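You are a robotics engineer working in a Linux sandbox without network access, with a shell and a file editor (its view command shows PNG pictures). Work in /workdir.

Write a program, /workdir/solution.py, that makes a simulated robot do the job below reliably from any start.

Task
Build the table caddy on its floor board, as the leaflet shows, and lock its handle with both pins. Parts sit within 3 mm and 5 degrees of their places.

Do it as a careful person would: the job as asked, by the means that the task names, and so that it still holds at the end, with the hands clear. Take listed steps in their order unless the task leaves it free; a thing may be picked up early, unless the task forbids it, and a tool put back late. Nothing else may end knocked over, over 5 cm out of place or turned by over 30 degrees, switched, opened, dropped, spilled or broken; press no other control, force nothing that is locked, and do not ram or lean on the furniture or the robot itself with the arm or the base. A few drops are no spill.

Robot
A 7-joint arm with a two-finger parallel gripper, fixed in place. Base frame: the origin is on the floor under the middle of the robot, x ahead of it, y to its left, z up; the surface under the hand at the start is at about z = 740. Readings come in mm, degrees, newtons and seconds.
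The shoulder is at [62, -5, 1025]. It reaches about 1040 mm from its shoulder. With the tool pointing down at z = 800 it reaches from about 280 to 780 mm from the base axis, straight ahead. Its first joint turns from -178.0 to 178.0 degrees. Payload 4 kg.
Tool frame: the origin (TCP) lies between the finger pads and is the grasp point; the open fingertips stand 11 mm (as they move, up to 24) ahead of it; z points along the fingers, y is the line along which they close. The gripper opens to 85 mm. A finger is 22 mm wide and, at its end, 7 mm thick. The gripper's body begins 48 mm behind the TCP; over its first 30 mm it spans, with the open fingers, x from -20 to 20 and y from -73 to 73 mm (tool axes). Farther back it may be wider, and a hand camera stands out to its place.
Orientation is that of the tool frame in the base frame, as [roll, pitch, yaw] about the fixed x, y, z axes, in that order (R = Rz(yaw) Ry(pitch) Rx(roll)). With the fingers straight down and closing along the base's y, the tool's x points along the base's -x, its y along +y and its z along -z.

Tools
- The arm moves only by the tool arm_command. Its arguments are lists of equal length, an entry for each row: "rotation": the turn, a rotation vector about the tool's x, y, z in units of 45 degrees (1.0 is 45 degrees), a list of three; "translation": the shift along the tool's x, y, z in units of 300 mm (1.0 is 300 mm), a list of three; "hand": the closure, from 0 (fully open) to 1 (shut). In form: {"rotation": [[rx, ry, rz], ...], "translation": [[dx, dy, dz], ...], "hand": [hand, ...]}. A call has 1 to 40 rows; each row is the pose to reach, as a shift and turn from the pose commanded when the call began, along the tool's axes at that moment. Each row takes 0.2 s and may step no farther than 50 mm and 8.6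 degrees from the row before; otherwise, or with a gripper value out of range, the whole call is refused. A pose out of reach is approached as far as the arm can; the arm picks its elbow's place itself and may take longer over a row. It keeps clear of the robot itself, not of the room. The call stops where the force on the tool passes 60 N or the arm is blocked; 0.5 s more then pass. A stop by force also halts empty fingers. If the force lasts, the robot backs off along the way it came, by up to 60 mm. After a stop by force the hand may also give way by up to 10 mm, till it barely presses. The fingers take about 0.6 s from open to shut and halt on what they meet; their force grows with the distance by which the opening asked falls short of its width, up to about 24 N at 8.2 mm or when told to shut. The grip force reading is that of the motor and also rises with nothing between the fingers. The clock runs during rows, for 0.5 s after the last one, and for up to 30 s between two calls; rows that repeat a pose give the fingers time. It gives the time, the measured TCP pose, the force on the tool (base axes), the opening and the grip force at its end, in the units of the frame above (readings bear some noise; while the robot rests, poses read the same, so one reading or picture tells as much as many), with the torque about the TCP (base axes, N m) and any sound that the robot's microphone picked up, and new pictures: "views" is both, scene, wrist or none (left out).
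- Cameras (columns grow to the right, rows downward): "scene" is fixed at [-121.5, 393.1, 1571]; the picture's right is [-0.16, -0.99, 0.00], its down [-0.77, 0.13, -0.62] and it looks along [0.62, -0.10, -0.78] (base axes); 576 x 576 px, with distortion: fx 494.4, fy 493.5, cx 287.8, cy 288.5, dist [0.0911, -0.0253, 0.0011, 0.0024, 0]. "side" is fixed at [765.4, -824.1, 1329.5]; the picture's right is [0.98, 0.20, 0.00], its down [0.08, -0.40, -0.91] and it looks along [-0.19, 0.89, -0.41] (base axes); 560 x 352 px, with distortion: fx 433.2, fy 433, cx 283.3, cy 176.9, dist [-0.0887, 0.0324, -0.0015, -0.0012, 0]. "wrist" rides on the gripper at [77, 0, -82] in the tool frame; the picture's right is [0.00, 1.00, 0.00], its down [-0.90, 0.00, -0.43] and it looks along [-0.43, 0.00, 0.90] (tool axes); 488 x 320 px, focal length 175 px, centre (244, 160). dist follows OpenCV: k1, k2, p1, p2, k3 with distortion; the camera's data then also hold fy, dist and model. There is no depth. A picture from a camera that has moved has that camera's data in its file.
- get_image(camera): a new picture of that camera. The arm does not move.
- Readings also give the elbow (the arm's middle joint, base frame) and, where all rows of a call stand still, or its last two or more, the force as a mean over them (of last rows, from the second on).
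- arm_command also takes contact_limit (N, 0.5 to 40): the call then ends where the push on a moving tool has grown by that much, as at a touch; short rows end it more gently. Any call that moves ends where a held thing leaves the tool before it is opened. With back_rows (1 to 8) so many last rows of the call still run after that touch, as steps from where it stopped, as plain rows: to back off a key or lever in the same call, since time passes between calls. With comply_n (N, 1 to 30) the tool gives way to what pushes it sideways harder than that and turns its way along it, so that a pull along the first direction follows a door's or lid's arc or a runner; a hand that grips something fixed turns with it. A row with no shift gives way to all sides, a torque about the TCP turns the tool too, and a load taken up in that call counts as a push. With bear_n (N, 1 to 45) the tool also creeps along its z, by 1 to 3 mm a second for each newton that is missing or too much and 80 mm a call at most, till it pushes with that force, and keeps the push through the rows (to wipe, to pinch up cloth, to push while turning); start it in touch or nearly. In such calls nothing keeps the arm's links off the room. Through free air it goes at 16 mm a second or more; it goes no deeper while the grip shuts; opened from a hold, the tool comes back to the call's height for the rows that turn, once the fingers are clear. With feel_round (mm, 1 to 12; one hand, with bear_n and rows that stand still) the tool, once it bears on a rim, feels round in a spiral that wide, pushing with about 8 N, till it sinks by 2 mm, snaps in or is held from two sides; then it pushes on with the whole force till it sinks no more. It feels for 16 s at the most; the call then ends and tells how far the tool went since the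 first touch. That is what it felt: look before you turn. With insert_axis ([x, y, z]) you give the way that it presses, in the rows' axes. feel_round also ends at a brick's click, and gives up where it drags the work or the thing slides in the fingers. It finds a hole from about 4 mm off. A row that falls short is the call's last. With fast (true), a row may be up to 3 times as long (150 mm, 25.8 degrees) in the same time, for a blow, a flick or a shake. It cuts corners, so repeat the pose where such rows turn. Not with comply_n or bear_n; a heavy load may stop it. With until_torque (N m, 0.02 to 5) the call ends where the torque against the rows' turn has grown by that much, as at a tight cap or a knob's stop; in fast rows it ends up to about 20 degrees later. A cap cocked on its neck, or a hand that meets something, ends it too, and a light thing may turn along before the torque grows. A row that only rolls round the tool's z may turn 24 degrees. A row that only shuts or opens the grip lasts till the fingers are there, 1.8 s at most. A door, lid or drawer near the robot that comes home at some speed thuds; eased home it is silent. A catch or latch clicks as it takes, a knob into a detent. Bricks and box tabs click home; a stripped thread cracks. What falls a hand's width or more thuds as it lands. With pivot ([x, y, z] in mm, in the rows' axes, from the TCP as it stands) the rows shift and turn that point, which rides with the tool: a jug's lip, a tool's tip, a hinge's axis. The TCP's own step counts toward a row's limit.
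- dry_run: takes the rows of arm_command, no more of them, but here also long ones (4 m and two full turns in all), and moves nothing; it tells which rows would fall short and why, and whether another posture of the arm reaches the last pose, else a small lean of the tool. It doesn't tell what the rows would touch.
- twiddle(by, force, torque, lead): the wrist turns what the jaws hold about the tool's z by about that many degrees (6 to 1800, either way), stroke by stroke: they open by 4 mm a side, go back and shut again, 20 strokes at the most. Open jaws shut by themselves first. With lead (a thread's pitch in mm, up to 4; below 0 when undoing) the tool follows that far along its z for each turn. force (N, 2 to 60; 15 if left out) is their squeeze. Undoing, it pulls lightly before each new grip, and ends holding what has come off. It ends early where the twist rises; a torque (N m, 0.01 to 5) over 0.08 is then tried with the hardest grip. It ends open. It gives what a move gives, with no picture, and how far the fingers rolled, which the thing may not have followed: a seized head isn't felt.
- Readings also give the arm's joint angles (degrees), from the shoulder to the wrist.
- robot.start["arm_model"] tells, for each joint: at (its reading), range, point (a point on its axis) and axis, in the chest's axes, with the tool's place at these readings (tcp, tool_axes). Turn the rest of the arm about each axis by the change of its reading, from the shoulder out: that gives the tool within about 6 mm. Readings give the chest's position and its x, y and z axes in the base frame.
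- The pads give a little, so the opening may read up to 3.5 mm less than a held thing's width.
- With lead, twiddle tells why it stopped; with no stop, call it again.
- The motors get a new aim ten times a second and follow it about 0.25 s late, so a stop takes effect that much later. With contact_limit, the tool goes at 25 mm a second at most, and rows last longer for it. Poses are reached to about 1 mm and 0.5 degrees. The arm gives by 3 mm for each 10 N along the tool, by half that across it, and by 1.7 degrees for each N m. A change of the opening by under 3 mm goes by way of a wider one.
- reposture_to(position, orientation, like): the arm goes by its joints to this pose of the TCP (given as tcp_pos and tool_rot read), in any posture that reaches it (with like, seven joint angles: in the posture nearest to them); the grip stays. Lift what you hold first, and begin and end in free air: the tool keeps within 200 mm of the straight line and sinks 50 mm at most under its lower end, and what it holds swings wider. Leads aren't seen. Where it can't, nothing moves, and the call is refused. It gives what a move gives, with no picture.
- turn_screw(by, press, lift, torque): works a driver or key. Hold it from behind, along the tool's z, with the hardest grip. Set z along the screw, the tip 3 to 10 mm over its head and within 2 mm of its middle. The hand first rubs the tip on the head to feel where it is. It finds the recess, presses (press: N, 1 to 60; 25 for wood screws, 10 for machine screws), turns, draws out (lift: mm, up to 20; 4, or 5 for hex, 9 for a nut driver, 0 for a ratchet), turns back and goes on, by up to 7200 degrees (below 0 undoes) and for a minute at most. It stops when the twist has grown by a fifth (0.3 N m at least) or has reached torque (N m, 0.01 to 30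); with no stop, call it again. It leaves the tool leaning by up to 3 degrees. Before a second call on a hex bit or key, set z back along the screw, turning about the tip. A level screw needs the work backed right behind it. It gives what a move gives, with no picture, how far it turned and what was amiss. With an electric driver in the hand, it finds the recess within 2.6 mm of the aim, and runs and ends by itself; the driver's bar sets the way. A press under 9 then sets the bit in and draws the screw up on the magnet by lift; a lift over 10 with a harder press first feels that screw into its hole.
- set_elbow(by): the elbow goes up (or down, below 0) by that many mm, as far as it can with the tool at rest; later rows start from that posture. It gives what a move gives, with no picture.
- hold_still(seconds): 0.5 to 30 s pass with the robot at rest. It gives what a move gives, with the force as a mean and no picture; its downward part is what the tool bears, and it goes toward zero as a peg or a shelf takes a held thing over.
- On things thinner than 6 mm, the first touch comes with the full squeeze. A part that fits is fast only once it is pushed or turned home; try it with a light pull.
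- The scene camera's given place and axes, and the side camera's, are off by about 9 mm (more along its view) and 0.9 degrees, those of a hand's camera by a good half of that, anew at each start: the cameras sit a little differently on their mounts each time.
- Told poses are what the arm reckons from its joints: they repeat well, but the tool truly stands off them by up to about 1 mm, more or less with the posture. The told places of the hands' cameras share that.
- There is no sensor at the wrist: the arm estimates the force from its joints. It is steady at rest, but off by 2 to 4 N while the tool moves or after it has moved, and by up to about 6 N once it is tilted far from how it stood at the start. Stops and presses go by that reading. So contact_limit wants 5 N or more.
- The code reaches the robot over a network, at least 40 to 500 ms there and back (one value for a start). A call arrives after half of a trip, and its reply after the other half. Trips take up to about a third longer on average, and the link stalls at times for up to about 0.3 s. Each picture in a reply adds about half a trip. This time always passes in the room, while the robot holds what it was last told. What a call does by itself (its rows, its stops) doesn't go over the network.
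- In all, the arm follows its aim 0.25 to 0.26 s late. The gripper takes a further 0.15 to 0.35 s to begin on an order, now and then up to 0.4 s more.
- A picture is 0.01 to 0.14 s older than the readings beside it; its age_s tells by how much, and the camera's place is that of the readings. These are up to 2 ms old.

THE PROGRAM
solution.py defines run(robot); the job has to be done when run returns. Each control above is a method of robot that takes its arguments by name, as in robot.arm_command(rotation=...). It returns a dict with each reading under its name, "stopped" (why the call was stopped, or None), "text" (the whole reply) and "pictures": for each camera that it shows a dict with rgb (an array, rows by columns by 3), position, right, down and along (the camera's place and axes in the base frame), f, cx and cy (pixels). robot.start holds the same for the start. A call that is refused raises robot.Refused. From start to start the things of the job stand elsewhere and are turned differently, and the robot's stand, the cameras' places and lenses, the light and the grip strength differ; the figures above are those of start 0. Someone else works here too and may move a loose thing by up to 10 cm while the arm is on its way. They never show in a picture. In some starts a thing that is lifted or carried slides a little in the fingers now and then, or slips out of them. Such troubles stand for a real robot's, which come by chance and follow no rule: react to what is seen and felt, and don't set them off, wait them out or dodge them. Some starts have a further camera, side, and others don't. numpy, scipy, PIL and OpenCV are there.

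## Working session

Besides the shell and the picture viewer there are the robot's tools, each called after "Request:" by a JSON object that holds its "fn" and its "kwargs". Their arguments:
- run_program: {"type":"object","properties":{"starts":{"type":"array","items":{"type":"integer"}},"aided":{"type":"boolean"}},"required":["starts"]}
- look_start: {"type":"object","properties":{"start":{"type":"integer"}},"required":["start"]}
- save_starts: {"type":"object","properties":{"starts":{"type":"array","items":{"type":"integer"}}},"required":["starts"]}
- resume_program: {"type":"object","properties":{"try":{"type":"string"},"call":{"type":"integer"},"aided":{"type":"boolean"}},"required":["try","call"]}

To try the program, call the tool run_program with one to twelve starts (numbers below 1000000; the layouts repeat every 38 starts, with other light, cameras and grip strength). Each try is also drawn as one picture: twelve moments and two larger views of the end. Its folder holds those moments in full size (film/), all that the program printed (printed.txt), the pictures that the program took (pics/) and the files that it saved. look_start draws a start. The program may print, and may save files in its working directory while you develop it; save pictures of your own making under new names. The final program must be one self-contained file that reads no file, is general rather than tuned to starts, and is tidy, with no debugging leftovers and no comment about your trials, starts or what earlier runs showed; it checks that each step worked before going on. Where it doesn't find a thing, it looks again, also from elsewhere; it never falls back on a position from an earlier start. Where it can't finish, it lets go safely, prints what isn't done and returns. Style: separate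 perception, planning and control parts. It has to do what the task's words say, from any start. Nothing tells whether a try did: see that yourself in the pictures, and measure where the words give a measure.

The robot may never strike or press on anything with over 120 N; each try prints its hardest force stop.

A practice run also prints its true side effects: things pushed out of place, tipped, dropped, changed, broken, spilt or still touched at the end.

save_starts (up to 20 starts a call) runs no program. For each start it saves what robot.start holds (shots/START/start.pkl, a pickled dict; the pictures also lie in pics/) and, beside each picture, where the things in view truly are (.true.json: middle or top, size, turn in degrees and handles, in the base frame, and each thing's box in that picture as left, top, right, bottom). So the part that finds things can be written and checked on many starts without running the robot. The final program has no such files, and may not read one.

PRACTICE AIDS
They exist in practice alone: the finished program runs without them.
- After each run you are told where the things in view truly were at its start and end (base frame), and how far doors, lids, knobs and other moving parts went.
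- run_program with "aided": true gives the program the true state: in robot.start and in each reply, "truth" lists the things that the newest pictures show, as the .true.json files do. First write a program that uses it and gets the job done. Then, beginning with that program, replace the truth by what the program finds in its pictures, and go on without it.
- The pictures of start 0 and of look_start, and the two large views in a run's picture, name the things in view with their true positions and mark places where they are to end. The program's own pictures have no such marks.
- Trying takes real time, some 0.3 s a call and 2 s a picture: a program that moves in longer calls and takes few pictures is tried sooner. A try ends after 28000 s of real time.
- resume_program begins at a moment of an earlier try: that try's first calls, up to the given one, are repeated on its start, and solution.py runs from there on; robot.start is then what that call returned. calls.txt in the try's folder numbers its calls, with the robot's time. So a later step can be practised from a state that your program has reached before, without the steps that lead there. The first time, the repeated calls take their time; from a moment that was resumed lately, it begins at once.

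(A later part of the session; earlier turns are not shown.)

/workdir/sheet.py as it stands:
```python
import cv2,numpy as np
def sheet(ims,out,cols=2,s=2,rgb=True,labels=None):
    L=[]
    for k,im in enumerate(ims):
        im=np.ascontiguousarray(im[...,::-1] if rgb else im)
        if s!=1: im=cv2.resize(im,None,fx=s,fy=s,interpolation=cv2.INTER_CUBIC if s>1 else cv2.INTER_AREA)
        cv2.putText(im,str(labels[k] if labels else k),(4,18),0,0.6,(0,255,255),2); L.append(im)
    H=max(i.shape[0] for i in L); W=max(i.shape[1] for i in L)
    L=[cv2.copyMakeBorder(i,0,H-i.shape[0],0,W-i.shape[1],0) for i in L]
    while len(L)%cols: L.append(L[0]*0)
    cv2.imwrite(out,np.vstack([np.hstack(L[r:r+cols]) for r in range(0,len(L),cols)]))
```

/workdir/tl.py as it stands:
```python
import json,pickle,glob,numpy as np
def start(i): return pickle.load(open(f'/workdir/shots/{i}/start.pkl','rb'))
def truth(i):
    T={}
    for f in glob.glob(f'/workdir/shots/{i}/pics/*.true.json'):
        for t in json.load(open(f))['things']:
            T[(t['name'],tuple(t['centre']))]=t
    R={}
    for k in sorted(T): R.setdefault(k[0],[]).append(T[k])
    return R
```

```bash
cd /workdir && cat src/f_control.py
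```

```text
# ======================================================================================
# Control
# ======================================================================================

class Trouble(Exception):
    """A step did not go as it should."""
    weight = 1      # toward giving up


class Moved(Trouble):
    """A thing is not where it was thought to be."""

    def __init__(self, body):
        super().__init__(f"the {body.name} is not where it was")
        self.body = body


class Misfit(Trouble):
    """A part does not go into its place."""
    weight = 5


class Stuck(Trouble):
    """The planner knows no way on."""
    weight = 6


class GiveUp(Exception):
    """The job cannot be finished."""


LOOKOUT_Z = 1060.0
RETRY_OFFSETS = [(0, 0), (0, 0), (0, 1.4), (0, -1.4), (1.3, 0), (-1.3, 0), (1.2, 1.4), (-1.2, -1.4), (1.2, -1.4),
                 (-1.2, 1.4), (0, 2.8), (0, -2.8), (2.6, 0), (-2.6, 0)]
SLIDING_WAYS = [(24, 2.0, 0.0), (14, 3.5, -1.0), (14, 0.5, 1.0), (14, 2.0, -2.0)]     # the bar's stroke, dip and lift


class Arm:
    """The robot's arm and hand. Every move is given from the measured pose, so that errors don't add up."""

    def __init__(self, robot):
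        self.robot, self.closure, self.hand = robot, 0.0, Body("hand", None)
        self.note(robot.start)

    def note(self, reply):
        self.pose = pose(reply["tcp_pos"], Rotation.from_euler("xyz", reply["tool_rot"], degrees=True).as_matrix())
        self.hand.local = self.pose
        self.width = float(np.clip(reply["width"], 0, FULL_OPENING))
        self.joints, self.elbow = reply["joint angles"], np.array(reply["elbow"], float)
        self.stopped = reply.get("stopped")

    def call(self, control, **arguments):
        try:
            self.note(getattr(self.robot, control)(**arguments))
        except self.robot.Refused as refusal:
            raise Trouble(f"the robot refused a move: {refusal}") from refusal

    def follow(self, path, **options):
        """Goes through these tool poses, a row each. Returns False if the arm was stopped on the way."""
        path, origin = list(path), self.pose
        while path:
            rows = [inverse(origin) @ tool for tool in path[:40]]
            turns = [turn_vector(row[:3, :3]) for row in rows]
            count = next((i for i, vector in enumerate(turns) if np.linalg.norm(vector) > 165), len(rows))
            self.call("arm_command", rotation=[(vector / 45).tolist() for vector in turns[:count]],
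                      translation=[(row[:3, 3] / 300).tolist() for row in rows[:count]],
                      hand=[self.closure] * count, views="none", **options)
            if self.stopped:
                return False
            origin, path = path[count - 1], path[count:]
        return True

    def glide(self, goal, step=15.0, **options):
        """A straight move."""
        first, last = tool_coordinates(self.pose), tool_coordinates(goal)
        last[5] = first[5] + wrap(last[5] - first[5])
        return self.follow(smooth_path([first, last], step, 4.0), **options)

    def settle(self, goal, tries=2):
        """Takes up what friction in the joints has left of a move."""
        for _ in range(tries):
            distance, angle = gap(self.pose, goal)
            if distance > 0.35 or angle > 0.15:
                self.glide(goal)

    def set_opening(self, width):
        widths, closures = (0, 8.3, 17.3, 25.3, 41.9, 67.8, FULL_OPENING), (1, 0.9, 0.8, 0.7, 0.5, 0.2, 0)
        self.closure = float(np.interp(width, widths, closures))
        self.follow([self.pose] * 3)

    def rest(self):
        self.call("hold_still", seconds=0.5)

    def picture(self, camera):
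        return self.robot.get_image(camera=camera)["pictures"][camera]


class Worker:
    """The skills: looking, travelling, taking a part and putting it somewhere."""

    def __init__(self, robot):
        self.arm, self.reach = Arm(robot), Reach(robot.start)
        self.scene = Scene(robot.start, self.arm.hand)
        self.planner = Planner(self.scene, self.reach)
        self.held, self.grasp = None, None
        self.eye = np.array(robot.start["pictures"]["scene"]["position"], float)
        self.aim = np.eye(4)        # the tool pose at which the present move is to take or leave a part

    # ---- looking

    def view(self, name, picture):
        tool = self.arm.pose
        boxes = hand_boxes(round(self.arm.width)).grown(1.5).moved(tool)
        if name == "wrist":
            eye = np.array([picture["position"]], float)
            boxes = boxes.subset([boxes.subset(i).distance_to(eye)[0] > 8 for i in range(len(boxes.centre))])
        else:
            ends = (apply(tool, -self.reach.hand * Z), self.reach.shoulder)
            boxes = Boxes.join([boxes] + [Boxes.beam(end, self.arm.elbow, Z, 55, 55, 45) for end in ends])
        return self.scene.view(name, picture, boxes)

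    def look(self, cameras=("wrist", "scene")):
        self.arm.rest()
        self.check_hold()
        return [self.view(name, self.arm.picture(name)) for name in cameras]

    def lookout(self, spot, height, roll):
        """A tool pose over a spot, drawn in as far as the arm needs, with the last joint at about `roll`."""
        azimuth = self.reach.azimuth(spot)
        radius = max(np.linalg.norm(spot[:2] - self.reach.shoulder[:2]), 340)
        while True:
            tool = pose(self.reach.polar(radius, azimuth, height), turn(Z * (azimuth + roll)) @ POINTING_DOWN)
            if self.reach.judge(tool[None])[0][0] > 35 or radius < 340:
                return tool
            radius -= 15

    def look_from_above(self, spot, roll):
        hanging = apply(self.scene.in_hand(self.held), self.held.shape.corners)[:, 2].max() if self.held else 0
        self.travel(self.lookout(spot, LOOKOUT_Z + max(0, hanging - 70), roll))
        return self.look(self.scene.mounts)

    def seek(self, body, views=()):
        """Finds a thing that is not where it was thought to be, looking from further places if need be."""
        scene, spot, side = self.scene, body.middle(), np.sign(self.arm.joints[6])
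        near_views, is_part = [view for view in views if view.name == "wrist"], body in scene.parts.values()
        for swing, roll in ((0, 60), (0, 150), (0, -60), (-22, -140), (22, -90), (-40, 0), (40, 90)):
            try:
                fresh = self.look_from_above(apply(flat(0, 0, 0, swing), spot), roll * side)
            except Moved:
                raise
            except Trouble:
                continue
            if near_views and is_part and body not in scene.things():
                scene.review(near_views + fresh)
            if near_views and scene.locate(body, near_views + fresh, spot, 300 if swing == 0 else 520):
                if body.parent or not is_part or self.held:
                    return
                fresh += self.views_around(body.middle())
                if scene.find(body, fresh, body.middle(), 60 + np.max(body.shape.high - body.shape.low) / 2):
                    return scene.review(fresh)
            near_views += [view for view in fresh if view.name == "wrist"]
        raise GiveUp(f"the {body.name} is nowhere to be seen")

    def views_around(self, spot):
        """Pictures of a spot from close by and from several sides."""
        views, side = [], np.sign(self.arm.joints[6])
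        for roll in (120, 20, -80):
            for height in (150, 230):
                tool = self.lookout(spot, spot[2] + height, roll * side)
                if hand_boxes(round(self.arm.width)).moved(tool).clearance(self.planner.obstacles()) > 25:
                    with contextlib.suppress(Trouble):
                        self.travel(tool)
                        views += self.look()
                        break
        return views

    def check_on(self, body, views, bar_shifted=False):
        """Makes sure that a thing at rest is where it is thought to be."""
        before = body.pose
        if not self.scene.follow_up(body, views, bar_shifted):
            raise Moved(body)
        distance, angle = gap(before, body.pose)
        if distance > 9 or angle > 5:
            raise Trouble(f"the {body.name} has shifted")

    def check_hold(self):
        """Notices a part that has left the fingers."""
        if self.held and not self.grasp.holds(self.arm.width):
            part, self.held = self.held, None
            part.put(part.pose)
            self.scene.placed.discard(part)
            self.arm.set_opening(self.grasp.width + 2 * FINGER_ROOMS[-1])
            self.arm.glide(self.arm.pose @ pose(-self.grasp.standoff * Z), step=10.0)
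            raise Moved(part)

    # ---- moving

    def raise_elbow(self):
        """The arm lets its elbow drift aside, while the planner reckons with it up."""
        sag = self.reach.joints(self.arm.pose[None])[1][0, 2] - self.arm.elbow[2]
        if sag > 20:
            self.arm.call("set_elbow", by=sag)
            self.check_hold()

    def straighten_arm(self):
        """High over the table, brings the arm into the elbow-up posture that the planner reckons with."""
        azimuth = self.reach.azimuth(self.arm.pose[:3, 3])
        self.arm.call("reposture_to", position=self.arm.pose[:3, 3].tolist(), orientation=[180, 0, azimuth + 120],
                      like=[azimuth, 20, 0, 80, 0, 80, 120])

    def travel(self, goal):
        """Takes the hand to a pose through free air."""
        for _ in range(3):
            path = self.planner.route(self.arm.pose, goal, round(self.arm.width), self.held, self.arm.joints[6])
            if path is None:
                if self.held or self.arm.pose[2, 3] < LOOKOUT_Z - 5:
                    self.feel_to(shifted(self.arm.pose, np.clip(LOOKOUT_Z - self.arm.pose[2, 3], 0, 40) * Z))
                else:
                    self.straighten_arm()
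                continue
            arrived = self.arm.follow(path)
            self.check_hold()
            if not arrived:
                break
            self.raise_elbow()
            distance, angle = gap(self.arm.pose, goal)
            if distance < 8 and angle < 4:
                return
        raise Trouble("the arm did not get through")

    def ease_to(self, goal):
        """A slow, straight move."""
        self.arm.glide(goal, step=6.0)
        self.check_hold()

    def feel_to(self, goal, limit=8.0):
        """A straight move that ends at a touch. Returns how far it fell short."""
        self.arm.glide(goal, step=5.0, contact_limit=limit)
        self.check_hold()
        return gap(self.arm.pose, goal)[0]

    def carrying(self, frame):
        """The tool pose that brings the held part to this pose."""
        return frame @ inverse(self.scene.in_hand(self.held))

    # ---- taking and putting

    def take(self, part, grasp):
        arm, scene, source = self.arm, self.scene, self.planner.source_of(part)
        self.aim = source.pose @ grasp.tool
        opening = self.planner.opening(self.aim, grasp, self.planner.obstacles(part))[0]
        arm.set_opening(opening)
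        self.travel(self.aim @ pose(-grasp.standoff * Z))
        self.check_on(part, self.look())
        tool = part.pose @ grasp.tool
        arm.glide(tool @ pose((8 - grasp.standoff) * Z))
        if self.feel_to(tool @ pose(-8 * Z)) > 3 or self.feel_to(tool) > 3:
            arm.glide(tool @ pose(-grasp.standoff * Z))
            raise Moved(part)
        arm.settle(tool)
        miss = inverse(tool) @ arm.pose
        arm.set_opening(0)
        if not grasp.holds(arm.width):
            arm.set_opening(opening)
            arm.glide(tool @ pose(-grasp.standoff * Z))
            raise Moved(part)
        part.anchor = inverse(grasp.tool @ in_pad_plane(miss))
        scene.hang(part)
        self.held, self.grasp = part, grasp
        if source.run:
            self.ease_to(shifted(arm.pose, -source.run * source.way_in))

    def measure_hold(self, station, views, refine=True):
        """Corrects where the held part sits in the fingers and makes sure that it can still get to its station."""
        part = self.held
        hold = self.scene.follow_hold(part, views, refine)
        if not hold.seen and part.shape is not PIN:
            raise Trouble(f"the {part.name} is not seen where it should be in the fingers")
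        if hold.slid:
            self.grasp = Grasp(part.shape, inverse(part.anchor), self.grasp.width)
            if np.isinf(self.planner.costs(part, station, [self.grasp])[0]):
                raise Trouble(f"the {part.name} has slid too far in the fingers")
        return hold

    def show_hold(self, station):
        """Shows the fixed cameras how the held part hangs in the fingers, and comes back."""
        part = self.held
        self.travel(self.planner.display(self.hovering(station), round(self.arm.width), part, self.eye))
        self.measure_hold(station, self.look(self.scene.mounts))
        part.anchor = in_pad_plane(self.scene.in_hand(part) @ inverse(part.anchor)) @ part.anchor
        self.scene.hang(part)
        self.hover(station)

    def hovering(self, station):
        """The tool pose that holds the part before a station; higher over a socket, as far as the arm reaches."""
        extras = (35, 18, 0) if station.way_in[2] < -0.9 else (0,)
        tools = np.array([self.carrying(station.short_of(station.run + extra)) for extra in extras])
        return next((tool for tool, margin in zip(tools, self.reach.judge(tools)[0]) if margin > 8), tools[-1])

    def hover(self, station):
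        self.aim = self.carrying(station.pose)
        self.travel(self.hovering(station))

    def line_up(self, station):
        """Measures the held part and its station, and brings the part to just before the way in."""
        near = shown = False
        for _ in range(7):
            views = self.look()
            refine = not (near and self.held.shape is PIN)      # a pin's tip merges with the hole
            hold = self.measure_hold(station, views, refine)
            if station.parent:
                self.check_on(station.parent, views)
            if hold.unclear and (hold.slid or not shown and not near):
                self.show_hold(station)
                near, shown = False, True
                continue
            near = not hold.slid
            goal = self.carrying(station.short_of(station.depth + 5)) if near else self.hovering(station)
            distance, angle = gap(self.arm.pose, goal)
            self.ease_to(goal)
            if near and distance < 2 and angle < 0.8:
                return

    def push_in(self, station, offset):
        """Moves the held part along its way in till it meets something. Returns how far it is from its place."""
        stages = np.arange(station.depth + 1.5, 4, -9.0 if np.any(station.lean) else -16.5)
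        for distance in np.append(stages, -6):
            goal = shifted(self.carrying(station.short_of(distance)), offset)
            if self.feel_to(goal, 9.0) > 3 and distance > 0:
                break
            if distance > station.depth:
                self.arm.settle(goal)
        return (station.pose - self.held.pose)[:3, 3] @ station.way_in

    def put(self, station):
        """Lowers the held part into a station and lets go of it there."""
        part = self.held
        if self.grasp.rough:
            return self.lay_down(station)
        self.hover(station)
        for x, y in RETRY_OFFSETS:
            self.line_up(station)
            short = self.push_in(station, station.pose[:3, :3] @ (x, y, 0))
            if short < (5.0 if part.shape is PIN else 2.5):
                return self.let_go(station)
            if part.shape is PIN and abs(short - station.depth) < 8:    # it stands on the rim: that tells how low it hangs
                felt = shifted(part.pose, (short - station.depth + 0.4) * station.way_in)
                part.anchor = shifted(part.anchor, (inverse(self.arm.pose) @ felt - part.anchor)[:3, 3])
                self.scene.hang(part)
            self.ease_to(self.carrying(station.short_of(station.depth + 8)))
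            self.ease_to(self.hovering(station))
        raise Misfit(f"the {part.name} does not go in")

    def lay_down(self, station):
        """Lowers the held part over a free spot, however it hangs in the fingers, till it touches, and lets go."""
        self.hover(station)
        self.feel_to(shifted(self.carrying(station.pose), -25 * Z), 7.0)
        self.let_go(Station(self.held.pose))

    def enter_hole(self, station):
        """Brings the tip of the held bar into an end board. A miss shows as the light caddy gives way."""
        for across, up in RETRY_OFFSETS[:6]:
            self.line_up(station)
            offset = station.frame[:3, :3] @ (0, across, up)
            tools = [shifted(self.carrying(station.short_of(station.depth + way)), offset) for way in (1.5, -14, 8)]
            self.ease_to(tools[0])
            self.arm.settle(tools[0])
            if self.feel_to(tools[1], 7.0) < 3 and self.scene.follow_drag(self.look()) < 3:
                return
            self.ease_to(tools[2])
        raise Misfit("the handle bar does not go into its hole")

    def slide(self, station):
        """Pushes the held bar on to a station, stroke by stroke. Where it jams, the light caddy goes along.

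        An end board leans with the bar that rubs in it, so a bar that runs through just one goes with its tip dipped.
        """
        side = np.sign(station.local[0, 3])
        hole, hinge = pose((side * SLOT_X, 0, HOLE_Z)), np.cross(Z, station.local_way) * abs(side)

        def tool(left, dip, lift):
            local = shifted(station.local, lift * Z - left * station.local_way)
            return self.carrying(station.frame @ hole @ pose(rotation=turn(hinge * dip)) @ inverse(hole) @ local)

        def to_go():
            return (station.pose - self.held.pose)[:3, 3] @ station.way_in

        for stroke, dip, lift in SLIDING_WAYS:
            self.ease_to(tool(to_go(), dip, lift))
            for _ in range(int(150 / stroke)):
                short = self.feel_to(tool(max(to_go() - stroke, 0) if to_go() > stroke + 4 else 0, dip, lift), 7.0)
                if self.scene.follow_drag(self.look()) > 4 or short > 4:
                    break
                if to_go() < 4:
                    return self.ease_to(self.carrying(station.pose))
            self.ease_to(tool(to_go() + 7, dip, lift))
        self.leave_threaded()
        raise Misfit("the handle bar jams in its hole")

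    def leave_threaded(self):
        """Lets go of the bar where it is in the end boards."""
        floor = self.scene.floor
        self.let_go(Station(inverse(floor.pose) @ self.held.pose, floor))

    def rock(self, station, stroke):
        """The end boards lean with the bar that rubs in them: ever shorter strokes leave them upright round it."""
        strokes = [0] + [reach * (-1) ** i for i, reach in enumerate(np.arange(stroke, 1.5, -0.8))] + [0, 0]
        self.arm.follow(self.carrying(station.short_of(-way))
                        for way in np.interp(np.arange(0, len(strokes) - 1, 0.2), range(len(strokes)), strokes))
        self.check_hold()
        self.arm.settle(self.carrying(station.pose))

    def let_go(self, station):
        part, self.held = self.held, None
        tool = self.arm.pose
        part.put(station.pose, station.parent)
        self.scene.placed.add(part)
        self.arm.set_opening(self.planner.opening(tool, self.grasp, self.planner.obstacles(part))[0])
        self.arm.glide(tool @ pose(-self.grasp.standoff * Z), step=10.0)
        self.check_on(part, self.look(), bar_shifted=part.shape is BAR)
```

```bash
cd /workdir && cat src/g_job.py; cat x_debug.py
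```

```text
# ======================================================================================
# The job
# ======================================================================================

STEPS = {END_BOARD: "both end boards", RAIL: "both side rails", DIVIDER: "the divider", BAR: "the handle bar",
         PIN: "both pins"}
BALANCED_X = SLOT_X - 3     # the middle of a bar that is balanced in one end board
MOST_SETBACKS = 30
MOST_MOVES = 60


class Job(Worker):
    """The leaflet's steps, in their order."""

    def __init__(self, robot):
        super().__init__(robot)
        self.first_views = [self.view(name, picture) for name, picture in robot.start["pictures"].items()]
        self.centrings = 0

    # ---- finding things

    def survey(self):
        """Finds everything on the table and corrects the cameras' places."""
        scene, arm = self.scene, self.arm
        camera = next(view for view in self.first_views if view.name == "scene").pose
        spot = apply(camera, Z * (TABLE_Z - camera[2, 3]) / camera[2, 2])
        spot = scene.floor_guesses(self.first_views, spot, 450)[0][:3, 3]
        arm.glide(shifted(arm.pose, max(0, LOOKOUT_Z - arm.pose[2, 3]) * Z), step=30)
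        if arm.joints[1] < 0 or abs(arm.joints[2]) > 60 or abs(arm.joints[4]) > 45:
            self.straighten_arm()
        side = np.sign(arm.joints[6])
        for scale in (1.0, 1.0, 0.85, 1.15):
            views = []
            for swing, roll, inward in ((0, 150, 0.9), (-8, 70, 1), (8, -70, 1)):
                with contextlib.suppress(Trouble):
                    views += self.look_from_above(apply(flat(0, 0, 0, swing * side), spot) * inward * scale, roll * side)
            if len(views) > len(scene.mounts):
                if scene.align_cameras(views, spot) and np.linalg.norm(scene.floor.middle() - spot) < 130:
                    break
                spot = scene.floor.middle()
            side = -side
        else:
            raise GiveUp("the floor board is nowhere to be seen")
        for body in (scene.kits["end kit"], scene.leaflet, scene.kits["rail kit"], scene.bar):
            if not scene.find(body, views, scene.floor.middle(), 520):
                body.put(scene.floor.pose)
                self.seek(body, views)
            scene.calibrate(views)
        for roll in (-140, -50, 45, 140):
            with contextlib.suppress(Trouble):
                self.travel(self.lookout(scene.floor.middle(), 900, roll * side))
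                views += self.look(["wrist"])
        scene.calibrate(views)

    # ---- what is done and what is not

    def sitter(self, shape, parent, local):
        """The part that sits in a seat, if any."""
        for part in self.scene.parts.values():
            if part.shape is shape and part.parent is parent:
                gaps = [gap(part.local @ twin, local) for twin in shape.twins]
                if any(distance < 3 and angle < 5 for distance, angle in gaps):
                    return part
        return None

    def open_seats(self, shape):
        return [seat for seat in self.scene.seats(shape) if not self.sitter(shape, *seat)]

    def spare(self, shape):
        seated = [self.sitter(shape, *seat) for seat in self.scene.seats(shape)]
        return [part for part in self.scene.parts.values() if part.shape is shape and part not in seated]

    def undone(self):
        return [shape for shape in STEPS if self.open_seats(shape)]

    def off_centre(self, limit, most_tries):
        """Whether the handle bar is to be centred once more."""
        return abs(self.scene.bar.local[0, 3]) > limit and self.centrings < most_tries

    # ---- the steps

    def fetch(self, parts, goals):
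        """Gets one of the parts into the hand, a loose one first. Returns the station that it is to be brought to."""
        parts = [self.held] if self.held else [part for part in parts if part.parent is None] or parts
        move = self.planner.next_move(parts, goals, self.grasp if self.held else None)
        if move is None:
            raise Stuck(f"no way to bring the {parts[0].name} to its place")
        if not self.held:
            self.take(*move[:2])
        return move[2]

    def fit_part(self, shape):
        """Puts an end board, a slat or a pin in from above. A pin leans away from the end board till it is past it."""
        goals = [[Station(local, parent, depth=SEAT_DEPTH[shape], lean=Y * 5 * np.sign(local[0, 3]) * (shape is PIN))]
                 for parent, local in self.open_seats(shape)]
        self.put(self.fetch(self.spare(shape), goals))

    def start_handle(self):
        """Pushes the bar through one end board till it is balanced there."""
        floor, bar = self.scene.floor, self.scene.bar
        entries = [Station(flat(-side * BALANCED_X, 0, HOLE_Z), floor, side * X, depth=134) for side in (1, -1)]
        station = self.fetch([bar], [entries])
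        if station.parent is not floor:
            return self.put(station)
        self.hover(station)
        self.enter_hole(station)
        self.slide(station)
        self.let_go(station)

    def push_handle(self):
        """Takes the bar that hangs in an end board and pushes it on: through the other one, or just to the middle."""
        floor, bar = self.scene.floor, self.scene.bar
        offset, begin = bar.local[0, 3], Station(bar.local, floor)
        target = np.sign(offset) * BALANCED_X if abs(offset) > BALANCED_X + 15 else 0.0
        level = min((flat(target, 0, HOLE_Z) @ twin for twin in BAR.twins), key=lambda seat: gap(seat, bar.local)[1])
        home = Station(level, floor, -np.sign(offset) * X, depth=36, run=abs(offset - target))
        grasp = self.planner.cheapest(bar, *self.planner.taking(bar), [home])[1]
        if grasp is None:
            raise Stuck("no way to push the handle bar through")
        self.take(bar, grasp)
        try:
            if abs(offset) > 25 and not target:
                self.enter_hole(home)
            else:
                self.centrings += not target
                self.measure_hold(home, self.look())
        except Trouble:
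            if self.held:
                self.ease_to(self.carrying(begin.pose))
                self.let_go(begin)
            raise
        self.slide(home)
        if not target:
            self.rock(home, 9.0 if len(self.scene.family(bar)) == 1 else 2.5)
        self.let_go(home)
        if not target:
            self.check_on(bar, self.look_from_above(floor.middle(), 80 * np.sign(self.arm.joints[6])), bar_shifted=True)

    def next_step(self):
        """Does the next move that the leaflet asks for. Returns False if there is none."""
        bar, undone = self.scene.bar, self.undone()
        if not undone:
            return False
        if self.held and self.held.shape is not undone[0]:
            self.set_down()
        elif undone[0] is PIN and len(self.open_seats(PIN)) == 2 and not self.held and self.off_centre(1.3, 2):
            self.push_handle()
        elif undone[0] is not BAR:
            self.fit_part(undone[0])
        elif bar.parent is self.scene.floor:
            self.push_handle()
        else:
            self.start_handle()
        return True

    def centre_handle(self):
        """Sets the pinned bar right if the pins have drawn it aside. Returns whether it was touched."""
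        if self.off_centre(1.8, 4):
            with contextlib.suppress(Stuck):
                self.push_handle()
                return True
        return False

    def inspect(self):
        """Checks each part of the caddy from above, with the hand well clear."""
        floor, side = self.scene.floor, np.sign(self.arm.joints[6])
        views = self.look_from_above(floor.middle(), 80 * side) + self.look_from_above(floor.middle(), -80 * side)
        for part in self.scene.parts.values():
            if not self.scene.confirmed(views, [part]) or part.shape is END_BOARD:
                self.check_on(part, views, bar_shifted=True)

    def recover(self, trouble):
        """Finds again whatever has moved or is lost; after other trouble, checks on everything."""
        scene = self.scene
        if self.held is scene.bar and len(scene.bearings()):
            self.leave_threaded()
        lost = [body for body in (scene.floor, *scene.parts.values()) if body not in scene.things()]
        if isinstance(trouble, Moved):
            lost += [trouble.body] * (trouble.body not in lost)
        elif self.held and (isinstance(trouble, Stuck) or self.grasp.rough):
            return self.get_rid_of_part()
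        elif not lost:
            views = self.look_from_above(scene.floor.middle(), 60 * np.sign(self.arm.joints[6]))
            if self.held:
                scene.follow_hold(self.held, views)
                self.grasp = Grasp(self.held.shape, inverse(self.held.anchor), self.grasp.width)
            roots = {part.lineage()[-1] for part in scene.parts.values()} - {scene.hand} | {scene.floor}
            lost = [root for root in scene.things() if root in roots
                    and (not scene.follow_up(root, views, bar_shifted=True)
                         or isinstance(trouble, Stuck) and root in scene.parts.values())]
        for body in lost:
            self.seek(body)

    def build(self):
        trouble, setbacks = None, 0
        for _ in range(MOST_MOVES):
            try:
                if trouble:
                    self.recover(trouble)
                    trouble = None
                if not self.next_step():
                    self.inspect()
                    if not self.undone() and not self.centre_handle():
                        return
            except Trouble as setback:
                trouble, setbacks = setback, setbacks + setback.weight
                if not isinstance(setback, Moved):
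                    self.planner.failures.append(self.aim)
                if setbacks > MOST_SETBACKS:
                    break
        raise GiveUp(str(trouble or "the parts do not stay in their places"))

    def set_down(self):
        """Puts the held part into a holder or onto the table."""
        rest = self.planner.cheapest(self.held, [self.grasp], np.zeros(1), self.planner.rests(self.held))[2]
        if rest is None:
            raise Stuck(f"no place to set the {self.held.name} down")
        self.put(rest)

    def get_rid_of_part(self):
        """Lays the held part down as it hangs in the fingers."""
        places = self.planner.open_places(self.held, [self.held.pose[:3, :3]])
        station = self.planner.cheapest(self.held, [self.grasp], np.zeros(1), places)[2]
        spot, ground = self.planner.free_spots(self.held, 1)[0]
        self.lay_down(station or Station(resting_pose(self.held.shape, self.held.pose[:3, :3], ground + 20, spot)))

    def stand_down(self):
        """Puts down whatever is held and takes the hand away."""
        for way in (self.set_down, self.get_rid_of_part):
            with contextlib.suppress(Trouble):
                if self.held:
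                    way()
        with contextlib.suppress(Trouble):
            self.travel(self.lookout(self.arm.pose[:3, 3], LOOKOUT_Z, 0))


def run(robot):
    job = Job(robot)
    try:
        job.survey()
        job.build()
        print("The caddy is built and its handle is locked with both pins.")
    except (GiveUp, Trouble) as reason:
        job.stand_down()
        print(f"Stopped: {reason}. Not fitted: {', '.join(STEPS[shape] for shape in job.undone()) or 'nothing'}.")
import pickle, time, traceback, sys
np.set_printoptions(suppress=True,precision=2,linewidth=200)
_LOG=open('log.txt','w'); _D={'n':0,'truth':None,'t':0,'calls':0,'pics':0}
def _p(*a): print(f"[{_D['calls']:3d} {_D['t']:5.0f}]",*a,file=_LOG,flush=True)
def _p6(T): return np.r_[T[:3,3],turn_vector(T[:3,:3])]
class _Robot:
    def __init__(s,r): s.r=r; s.start=r.start; s.Refused=r.Refused
    def __getattr__(s,k):
        f=getattr(s.r,k)
        def g(**kw):
            rep=f(**kw); _D['calls']+=1; _D['t']=rep.get('time',_D['t']) or _D['t']
            if rep.get('truth'): _D['truth']=rep['truth']
            if k!='get_image':
                _D['last']=rep
                snd=[l for l in rep['text'].splitlines() if 'sound' in l.lower() or 'heard' in l.lower()]
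                if rep.get('stopped') or snd or k=='set_elbow' or (k=='arm_command' and 'contact_limit' in kw): _p('   ',k,len(kw.get('hand',[])),np.array(rep['tcp_pos']),'F',np.array(rep['force']),'w',rep['width'],(rep.get('stopped') or '')[:45],np.array(rep['joint angles']) if k=='set_elbow' else '',snd or '')
            return rep
        return g
_NAMES={END_BOARD:'end board',RAIL:'side rail',DIVIDER:'short divider',BAR:'handle bar',PIN:'locking pin',FLOOR:'caddy floor'}
def _err(b):
    c=[t for t in _D['truth'] or [] if t['name']==_NAMES.get(b.shape)]
    if not c: return ''
    t=min(c,key=lambda t:np.linalg.norm(t['centre']-b.middle())); return f"err {np.round(b.middle()-t['centre'],1)} tilt {t['tilt']}"
def _overlay(views,bodies,scene,tag):
    ims=[]
    for v in views[:3]:
        S=EdgeSamples(v,bodies,solids_of(scene.things())); s=2 if v.name=='wrist' else 4
        im=cv2.resize(v.rgb,None,fx=s,fy=s,interpolation=cv2.INTER_CUBIC)
        if S.count:
            off,con=S.measure(1.5)
            for p,o,c in zip(S.pixels,off,con):
                q=(p+0.5)*s-0.5; cv2.circle(im,(int(q[0]*16),int(q[1]*16)),12,(0,255,0) if abs(o)<0.7 and c>0.04 else (255,0,255),-1,cv2.LINE_AA,4)
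        if v.name!='wrist':
            c=np.clip(v.project(bodies[-1].middle())[0],80,v.size-80).astype(int); im=im[(c[1]-80)*s:(c[1]+80)*s,(c[0]-70)*s:(c[0]+70)*s]
        ims.append(cv2.copyMakeBorder(im,0,max(0,640-im.shape[0]),0,0,0)[:640])
    cv2.imwrite(f"o{_D['calls']:03d}_{tag}.jpg",np.hstack(ims)[...,::-1],[1,88])
def _state(scene):
    B=[scene.hand,scene.grip,scene.floor,scene.leaflet,*scene.kits.values(),*scene.parts.values()]
    return dict(bodies={b.name:(b.local.copy(),b.parent.name if b.parent else None,b in scene.placed) for b in B},anchors={b.name:b.anchor for b in B},mounts={n:m.local.copy() for n,m in scene.mounts.items()},usual=scene.usual)
def _dump(scene,views,tag,extra):
    vs=[dict(name=v.name,png=cv2.imencode('.png',v.rgb)[1],told=v.told,focal=v.focal,centre=v.centre,dist=v.distortion,boxes=(v.robot_boxes.centre,v.robot_boxes.half,v.robot_boxes.axes)) for v in views]
    pickle.dump(dict(state=_state(scene),views=vs,truth=_D['truth'],extra=extra),open(f"d{_D['calls']:03d}_{tag}.pkl",'wb'))
def _wrap(cls,name,pre=None,post=None):
    f=getattr(cls,name)
    def g(self,*a,**k):
        x=pre(self,*a,**k) if pre else None
        r=f(self,*a,**k)
        if post: post(self,x,r,*a,**k)
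        return r
    setattr(cls,name,g)
def _sup(s,views,bodies): return ' '.join(f'{v.name[:2]}{a:.2f}/{n}' for v in views[:3] for a,n in [s.support([v],bodies)])
def _pre_up(s,b,views,*a,**k): _dump(s,views,'up',b.name); return b.pose
def _post_up(s,x,r,b,views,*a,**k):
    _p('follow_up',b.name,r,'moved',_p6(inverse(x)@b.pose),f'barx {s.bar.local[0,3]:.1f}' if s.bar.parent is s.floor else '',_sup(s,views,[b]),_err(b)); _overlay(views,s.family(b.lineage()[-1])[:-1]+[s.family(b.lineage()[-1])[-1]],s,'up')
def _pre_hold(s,b,views,*a,**k): _dump(s,views,'hold',b.name)
def _post_hold(s,x,r,b,views,*a,**k): _p('hold',b.name,r[0],'9.9' if r[1] else '0.0','UNCLEAR'*bool(r[2]),'slid',_p6(s.in_hand(b)@inverse(_D['anchor'])),_sup(s,views,[b]),_err(b)); _overlay(views,[b],s,'hold')
_wrap(Scene,'follow_up',_pre_up,_post_up); _wrap(Scene,'follow_hold',_pre_hold,_post_hold)
_wrap(Scene,'find',lambda s,b,views,*a,**k:_dump(s,views,'find',(b.name,a)) if _D['calls']>40 else None,lambda s,x,r,b,views,*a,**k:_p('find',b.name,r,_p6(b.pose),f'{s.support(views,[b])[0]:.2f}',_err(b)))
def _desc(s,g,part): return f'{"ROUGH "*g.rough}w{g.width:.0f} tip{np.round(apply(g.tool,Z*fingertip(g.width)))} tilt{np.degrees(np.arccos(min(1,-(part@g.tool)[2,2]))):.0f}'
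_wrap(Worker,'take',lambda s,part,g:_p('TAKE',part.name,_desc(s,g,part.pose)),lambda s,x,r,*a:(_D.update(anchor=s.held.anchor),_p('  taken w',s.arm.width,np.array(s.arm.joints))))
_wrap(Worker,'put',lambda s,st:_p('PUT',st.parent and st.parent.name,_p6(st.local),_desc(s,s.grasp,st.pose)))
_wrap(Worker,'enter_hole',lambda s,st:_p('ENTER',_p6(st.local),_desc(s,s.grasp,st.pose)))
_wrap(Worker,'show_hold',lambda s,st:_p('SHOW'))
_wrap(Worker,'seek',lambda s,b,*a:_p('SEEK',b.name,b.middle()))
_wrap(Worker,'views_around',lambda s,b:_p('EXAMINE',b))
_wrap(Worker,'lay_down',lambda s,st:_p('LAY',_p6(st.pose)))
_wrap(Job,'inspect',lambda s:_p('INSPECT'),lambda s,x,r:_p('  ',{n:np.round(_p6(p.local),1).tolist() for n,p in s.scene.parts.items()}))
_wrap(Worker,'push_in',None,lambda s,x,r,st,*a:_p('  pushed: short',round(r,1),'off',_p6(inverse(st.pose)@s.held.pose),np.array(s.arm.joints)))
_ti=Trouble.__init__
def _tinit(s,*a): Exception.__init__(s,*a); _p('TROUBLE',*a); _D.setdefault('tr',[]).append(f"{_D['calls']}:{a[0][4:40]}")
Trouble.__init__=_tinit
_run=run
def run(robot):
    t=time.process_time()
    try: _run(_Robot(robot))
    except Exception: _p(traceback.format_exc()); print(traceback.format_exc()[-300:])
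    _p('cpu',time.process_time()-t); print('troubles:',len(_D.get('tr',[])),list(dict.fromkeys(_D.get('tr',[])))[:4],'t',_D['t'])
```

```bash
cd /workdir && ls runs | tail -15; cat lg.sh; python summ.py 021 150; ./lg.sh 021_start256 | grep -E "TAKE|LAY|PUT|TROUBLE|find" | head -60
```

```text
019_start209
019_start210
019_start211
021_start234
021_start241
021_start243
021_start244
021_start245
021_start251
021_start252
021_start253
021_start255
021_start256
021_start259
021_start261
#!/bin/bash
# lg.sh run [from] [to]
awk -v a=${2:-0} -v b=${3:-99999} '{n=substr($0,2,index($0,"]")-2); split(n,x," "); if (substr($0,1,1)!="[" || (x[1]>=a && x[1]<=b)) print}' runs/$1/log.txt | grep -v "arm_command.*w [0-9.]* *$" | grep -v set_elbow | sed 's/  */ /g; s/\[ /[/g; s/stopped in row//; s/: the force on the tool.*/ touch/' | awk '!s[$0]++' | cut -c1-160
234  e. e. s. sx10~10. d. hE~10 hE h p. px22x23x24.  cpu 72.1
241  e. e~10. s. s. d. hE hE p. p.  cpu 65.6
243  e~10. e[79:end board 1] e<thud'>[105:end board 1] e>N[142:end board 1] e>N[184:end board 1 has shifte] e>e. e. s. s. d. hE hE p[497:handle bar has sh  cpu 276.
244  e. e. s. s. d. hE hE p. p.  cpu 64.4
245  e. e. s~10[107:side rail 2 has slid t]~10>N. s~10x17. s. d. hE hE p. p.  cpu 100.
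251  e. e. s. s. dx17. hE hE[366:handle bar does not go] hE p. p.  cpu 78.3
252  e. e. s. s. d. hE hE p.[319:pin 1] p.  cpu 75.8
253  e. e. s. s. d. hE hE p. p.  cpu 67.4
255  e. e. s. s. d. hE hE px23. h p.  cpu 67.4
256  e<thud'>[45:end board 2] e>N e>N e>N e>N e>N e>N e>N e>N e>N e>N[258:end board 2 has shifte] e>N e>N e>N e[326:end board 2 has shifte] e>N e>N e>N e>  cpu 612.
259  e. e. s. s. d. hE hE p. p.  cpu 64.4
261  e~10~10~10. e~10. s. s. d. hE[225:floor board]E~10[239:floor board]E~10 hE p~10[405:pin 1 has slid too far][410:no way to bring pin 1][417:pin 1 has   cpu 112.
[17 23] find end kit True [194.57 613.46 749.13 0.03 0.13 -25.48] 0.90 
[17 23] find leaflet True [545.42 518.66 740.7 -0. 0. -44.91] 0.74 
[17 23] find rail kit True [624.52 217.09 748.16 -0. 0.05 -42.89] 0.92 
[17 23] find handle bar True [584.16 254.29 756.32 0.03 -0.16 -132.84] 0.99 
[30 76] TAKE end board 2 w12 tip[2. 0. 118.] tilt8
[42 104] PUT floor board [95. 0. 0. -0. -0. -90.] w12 tip[2. 0. 118.] tilt7
[45 112] TROUBLE the end board 2 is not where it was
[55 123] find end board 2 True [221.63 851.1 756.28 0.22 1. 62.45] 0.62 
[67 148] find end board 2 True [204.31 816.78 813. -58.73 98.02 40.97] 0.95 
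[67 148] TAKE end board 2 ROUGH w13 tip[-21. 0. 3.] tilt30
[79 192] PUT None [418.84 450.19 813.85 -98.33 72.95 68.5 ] ROUGH w13 tip[-21. 0. 3.] tilt30
[79 192] LAY [418.84 450.19 813.85 -98.33 72.95 68.5 ]
[87 215] TAKE end board 2 ROUGH w13 tip[-16. 0. 80.] tilt1
[99 248] PUT None [418.83 450.07 813.28 -98.18 72.89 68.89] ROUGH w13 tip[-16. 0. 80.] tilt1
[99 248] LAY [418.83 450.07 813.28 -98.18 72.89 68.89]
[106 260] TAKE end board 2 ROUGH w13 tip[6. -1. 131.] tilt1
[118 287] PUT None [418.07 449.78 813.09 -97.69 73.03 68.59] ROUGH w13 tip[6. -1. 131.] tilt1
[118 287] LAY [418.07 449.78 813.09 -97.69 73.03 68.59]
[125 298] TAKE end board 2 ROUGH w13 tip[6. -1. 131.] tilt3
[137 325] PUT None [417.71 449.68 813.09 -97.34 73.55 68.71] ROUGH w13 tip[6. -1. 131.] tilt3
[137 325] LAY [417.71 449.68 813.09 -97.34 73.55 68.71]
[144 337] TAKE end board 2 ROUGH w13 tip[36. -1. 89.] tilt16
[156 363] PUT None [461.1 483.87 813.13 -131.03 35.13 92.06] ROUGH w13 tip[36. -1. 89.] tilt16
[156 363] LAY [461.1 483.87 813.13 -131.03 35.13 92.06]
[163 376] TAKE end board 2 ROUGH w13 tip[-22. 1. 87.] tilt6
[175 404] PUT None [461. 483.75 813.18 -131.03 35.61 92.08] ROUGH w13 tip[-22. 1. 87.] tilt6
[175 404] LAY [461. 483.75 813.18 -131.03 35.61 92.08]
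[182 415] TAKE end board 2 ROUGH w13 tip[36. -2. 88.] tilt17
[194 444] PUT None [461.3 483.53 812.38 -130.24 35.16 92.86] ROUGH w13 tip[36. -2. 88.] tilt17
[194 444] LAY [461.3 483.53 812.38 -130.24 35.16 92.86]
[201 456] TAKE end board 2 ROUGH w13 tip[36. -1. 89.] tilt18
[213 483] PUT None [460.76 483.51 813.27 -131.03 35.28 91.56] ROUGH w13 tip[36. -1. 89.] tilt18
[213 483] LAY [460.76 483.51 813.27 -131.03 35.28 91.56]
[220 495] TAKE end board 2 ROUGH w13 tip[35. -2. 89.] tilt19
[232 523] PUT None [460.71 483.32 812.83 -130.85 36.18 91.88] ROUGH w13 tip[35. -2. 89.] tilt19
[232 523] LAY [460.71 483.32 812.83 -130.85 36.18 91.88]
[239 534] TAKE end board 2 ROUGH w15 tip[35. -1. 89.] tilt20
[251 561] PUT None [460.54 483.05 812.55 -130.62 34.42 90.97] ROUGH w15 tip[35. -1. 89.] tilt20
[251 561] LAY [460.54 483.05 812.55 -130.62 34.42 90.97]
[258 573] TROUBLE the end board 2 has shifted
[263 579] TAKE end board 2 ROUGH w12 tip[-18. 0. 105.] tilt15
[275 608] PUT None [460.33 483.15 813.72 -131.16 37.21 91.38] ROUGH w12 tip[-18. 0. 105.] tilt15
[275 608] LAY [460.33 483.15 813.72 -131.16 37.21 91.38]
[282 619] TAKE end board 2 ROUGH w14 tip[33. -1. 97.] tilt23
[295 652] PUT None [460.12 482.8 813.44 -130.9 35.2 90.34] ROUGH w14 tip[33. -1. 97.] tilt23
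[295 652] LAY [460.12 482.8 813.44 -130.9 35.2 90.34]
[302 664] TAKE end board 2 ROUGH w15 tip[32. -1. 97.] tilt24
[314 689] PUT None [459.7 483.21 815.96 -132.01 34.46 88.8 ] ROUGH w15 tip[32. -1. 97.] tilt24
[314 689] LAY [459.7 483.21 815.96 -132.01 34.46 88.8 ]
[321 701] TAKE end board 2 ROUGH w19 tip[32. 2. 98.] tilt25
[326 713] TROUBLE the end board 2 has shifted
[331 719] TAKE end board 2 ROUGH w12 tip[-19. 1. 96.] tilt20
[343 751] PUT None [460.68 483.1 811.66 -130.54 37.25 92.05] ROUGH w12 tip[-19. 1. 96.] tilt20
[343 751] LAY [460.68 483.1 811.66 -130.54 37.25 92.05]
[350 762] TAKE end board 2 ROUGH w13 tip[-20. 1. 76.] tilt25
[362 789] PUT None [460.26 482.6 811.99 -130.41 37.23 91.36] ROUGH w13 tip[-20. 1. 76.] tilt25
[362 789] LAY [460.26 482.6 811.99 -130.41 37.23 91.36]
[369 800] TAKE end board 2 ROUGH w13 tip[-10. 0. 100.] tilt21
[381 828] PUT None [459.95 482.7 813.52 -130.97 37.12 90.43] ROUGH w13 tip[-10. 0. 100.] tilt21
[381 828] LAY [459.95 482.7 813.52 -130.97 37.12 90.43]
```

```bash
cd /workdir && cat dev.py | head -80; cat simdrop.py; ls runs/021_start256 | head -30
```

```text
import glob,pickle,sys,time
exec(''.join(open(f).read() for f in sorted(glob.glob('/workdir/src/[a-z]_*.py'))))
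from tl import start,truth
from sheet import sheet
np.set_printoptions(suppress=True,precision=2,linewidth=170)
CAM_IN_TOOL=None
def tool_of(r): return pose(r['tcp_pos'],Rotation.from_euler('xyz',r['tool_rot'],degrees=True).as_matrix())
def overlay(view,bodies,everything=None,s=3,crop=None,meas=False):
    im=cv2.resize(view.rgb,None,fx=s,fy=s,interpolation=cv2.INTER_CUBIC)
    S=EdgeSamples(view,bodies,solids_of(everything or bodies))
    if S.count:
        off,con=S.measure(1.5)
        for p,o,c in zip(S.pixels,off,con):
            q=(p+0.5)*s-0.5
            cv2.circle(im,(int(round(q[0]*16)),int(round(q[1]*16))),10,(0,255,0) if abs(o)<0.6 and c>0.04 else (255,0,255),-1,cv2.LINE_AA,4)
        if crop=='auto':
            lo=np.maximum(S.pixels.min(0)-12,0).astype(int); hi=(S.pixels.max(0)+12).astype(int); crop=(lo[0],lo[1],hi[0],hi[1])
    if crop is not None and crop!='auto': im=im[crop[1]*s:crop[3]*s,crop[0]*s:crop[2]*s]
    return im
def p6(T): return np.r_[T[:3,3],turn_vector(T[:3,:3])]
def true_bodies(i):
    t=truth(i); B={}
    f=t['caddy floor'][0]; B['floor']=Body('floor',FLOOR,flat(*f['centre'][:2],756,f['yaw']))
    e=t['end board']; d=t['short divider'][0]; mid=np.mean([x['centre'] for x in e],0); 
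    for yaw in (d['yaw'],d['yaw']+180):
        K=flat(*d['centre'][:2],749,yaw)@flat(30,85,0)
        if np.linalg.norm(apply(K,(-27.5,45,0))[:2]-mid[:2])<30: B['end kit']=Body('end kit',END_KIT,K)
    r=t['side rail']; mid=np.mean([x['centre'] for x in r],0); yaw=wrap(2*(r[0]['yaw']-90+45))/2-45
    B['rail kit']=Body('rail kit',RAIL_KIT,flat(*mid[:2],749,yaw)@flat(-44,0,0))
    for n,(sh,k,loc) in PARTS.items(): B[n]=Body(n,sh,loc.copy(),B[k])
    if 'handle bar' in t:
        b=t['handle bar'][0]; B['bar']=Body('bar',BAR,flat(*b['centre'],b['yaw']))
    return B

def load(path):
    """returns scene, views, dump"""
    d=pickle.load(open(path,'rb')); st=d['state']
    hand=Body('hand',None); sc=Scene({'pictures':st['mounts']},hand); sc.usual={k:tuple(v) for k,v in st['usual'].items()}
    B={b.name:b for b in [sc.hand,sc.grip,sc.floor,sc.leaflet,*sc.kits.values(),*sc.parts.values()]}
    for n,(loc,par,pl) in st['bodies'].items():
        B[n].local=loc.copy(); B[n].parent=B[par] if par else None
        if pl: sc.placed.add(B[n])
        B[n].anchor=st.get('anchors',{}).get(n,B[n].local)
    for n,m in st['mounts'].items(): sc.mounts[n].local=m.copy()
    views=[]
    for v in d['views']:
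        T=v['told']
        pic=dict(rgb=cv2.imdecode(v['png'],1),right=T[:3,0],down=T[:3,1],along=T[:3,2],position=T[:3,3],f=v['focal'][0],fy=v['focal'][1],cx=v['centre'][0]+0.5,cy=v['centre'][1]+0.5,dist=v['dist'])
        views.append(View(v['name'],pic,sc.mounts[v['name']],Boxes(*v['boxes'])))
    sc.B=B
    for v in views:
        if len(sc.usual[v.name])==2: sc.usual[v.name]+=(usual_colour(v)[2],)
    return sc,views,d
def rectify(view,frame,z,xr,yr,s=6):
    xs=np.arange(xr[0],xr[1],1/s); ys=np.arange(yr[1],yr[0],-1/s)
    g=np.stack(np.meshgrid(xs,ys),-1); P=apply(frame,np.dstack([g,np.full(g.shape[:2],z)]))
    px=view.project(P)[0].astype(np.float32)
    return cv2.remap(view.rgb,px,None,cv2.INTER_CUBIC)
"""Planning test with parts dropped at random."""
from sim import *
def settle(sc,part,spot,rng):
    sh=part.shape; others=Boxes.join([TABLE]+[b.boxes() for b in sc.things() if b is not part])
    base=turn(Z*rng.uniform(0,360))@resting_turns(sh)[0]@sh.twins[rng.integers(len(sh.twins))][:3,:3]
    vol=sh.boxes.half.prod(1); com=vol@sh.boxes.centre/vol.sum()
    a=base@sh.long_axis; b=np.cross(Z,a)
    def height(p):
        R=turn(b*p[0])@turn(a*p[1])@base; F=pose(np.r_[spot,0]-R@com,R); z=1100.
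        for _ in range(40):
            c=sh.boxes.moved(shifted(F,z*Z)).clearance(others,200)
            if c<0.15: break
            z-=c
        return z,shifted(F,z*Z)
    p=np.zeros(2); h,F=height(p)
    for step in (12,6,3,1.5,0.7):
        for _ in range(5):
            c=[(height(p+step*np.array(d)),p+step*np.array(d)) for d in ((1,0),(-1,0),(0,2),(0,-2),(1,2),(1,-2),(-1,2),(-1,-2))]
            (h2,F2),p2=min(c,key=lambda x:x[0][0])
            if h2>h-0.02 or np.abs(p2).max()>60: break
            h,F,p=h2,F2,p2
    return F,p
def trial(i,shape,seed):
    rng=np.random.default_rng(seed); job=setup(i)
    if job is None: return None
    sc=job.scene
    for sh in STEPS:
        if sh is shape: break
        for (par,loc),part in zip(sc.seats(sh),[p for p in sc.parts.values() if p.shape is sh]): part.put(par.pose@loc,par)
    parts=[p for p in sc.parts.values() if p.shape is shape]; seats=sc.seats(shape); k=rng.permutation(len(seats))
    if len(parts)==2: parts[0].put(seats[k[1]][0].pose@seats[k[1]][1],seats[k[1]][0])
    part=parts[-1]; goal=(seats[k[0]][0].pose@seats[k[0]][1])[:2,3]
    for _ in range(20):
        u=rng.uniform(); F,p=settle(sc,part,part.middle()[:2]*(1-u)+goal*u+rng.normal(size=2)*25,rng)
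        if apply(F,shape.middle)[2]<860: break
    part.put(F); mid=part.middle()
    def lay(st):
        job.hover(st); job.arm.follow([job.carrying(st.pose)]); part=job.held; job.let_go(st); job.log.append('(rough)')
        R=part.pose[:3,:3]; a=R@shape.long_axis; base=resting_turns(shape)[0]
        part.put(resting_pose(shape,turn(Z*(bearing(a)-bearing(base@shape.long_axis)))@base,apply(part.pose,shape.corners)[:,2].min(),part.middle()))
    job.lay_down=lay
    job.undone=lambda:[shape] if job.open_seats(shape) else []
    job.centre_handle=lambda:False; r=go(job)
    return r,f'{i} {seed} {part.name} {r} floor-frame {np.round(apply(inverse(sc.floor.pose),mid))} lean {np.round(p)} room {job.minroom:.0f} '+' '.join(dict.fromkeys(job.log))
if __name__=='__main__':
    shape=eval(sys.argv[1]); n=ok=0; t=time.time(); moves=[]
    for seed in eval(sys.argv[2]):
        r=trial(seed%38,shape,seed)
        if r:
            n+=1; ok+=r[0]=='ok'
            if r[0]!='ok' or len(sys.argv)>3: print(r[1],flush=True)
    print(ok,'of',n,f'{time.time()-t:.0f}s')
calls.txt
d035_up.pkl
d055_find.pkl
d067_find.pkl
d072_up.pkl
d087_up.pkl
d092_up.pkl
d1002_up.pkl
d1013_hold.pkl
d1013_up.pkl
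d1017_hold.pkl
d1017_up.pkl
d1027_up.pkl
d1032_up.pkl
d1043_hold.pkl
d1043_up.pkl
d1047_hold.pkl
d1047_up.pkl
d1057_up.pkl
d1062_up.pkl
d106_up.pkl
d1073_hold.pkl
d1073_up.pkl
d1077_hold.pkl
d1077_up.pkl
d1089_up.pkl
d1094_up.pkl
d1105_hold.pkl
d1105_up.pkl
d1109_hold.pkl
```

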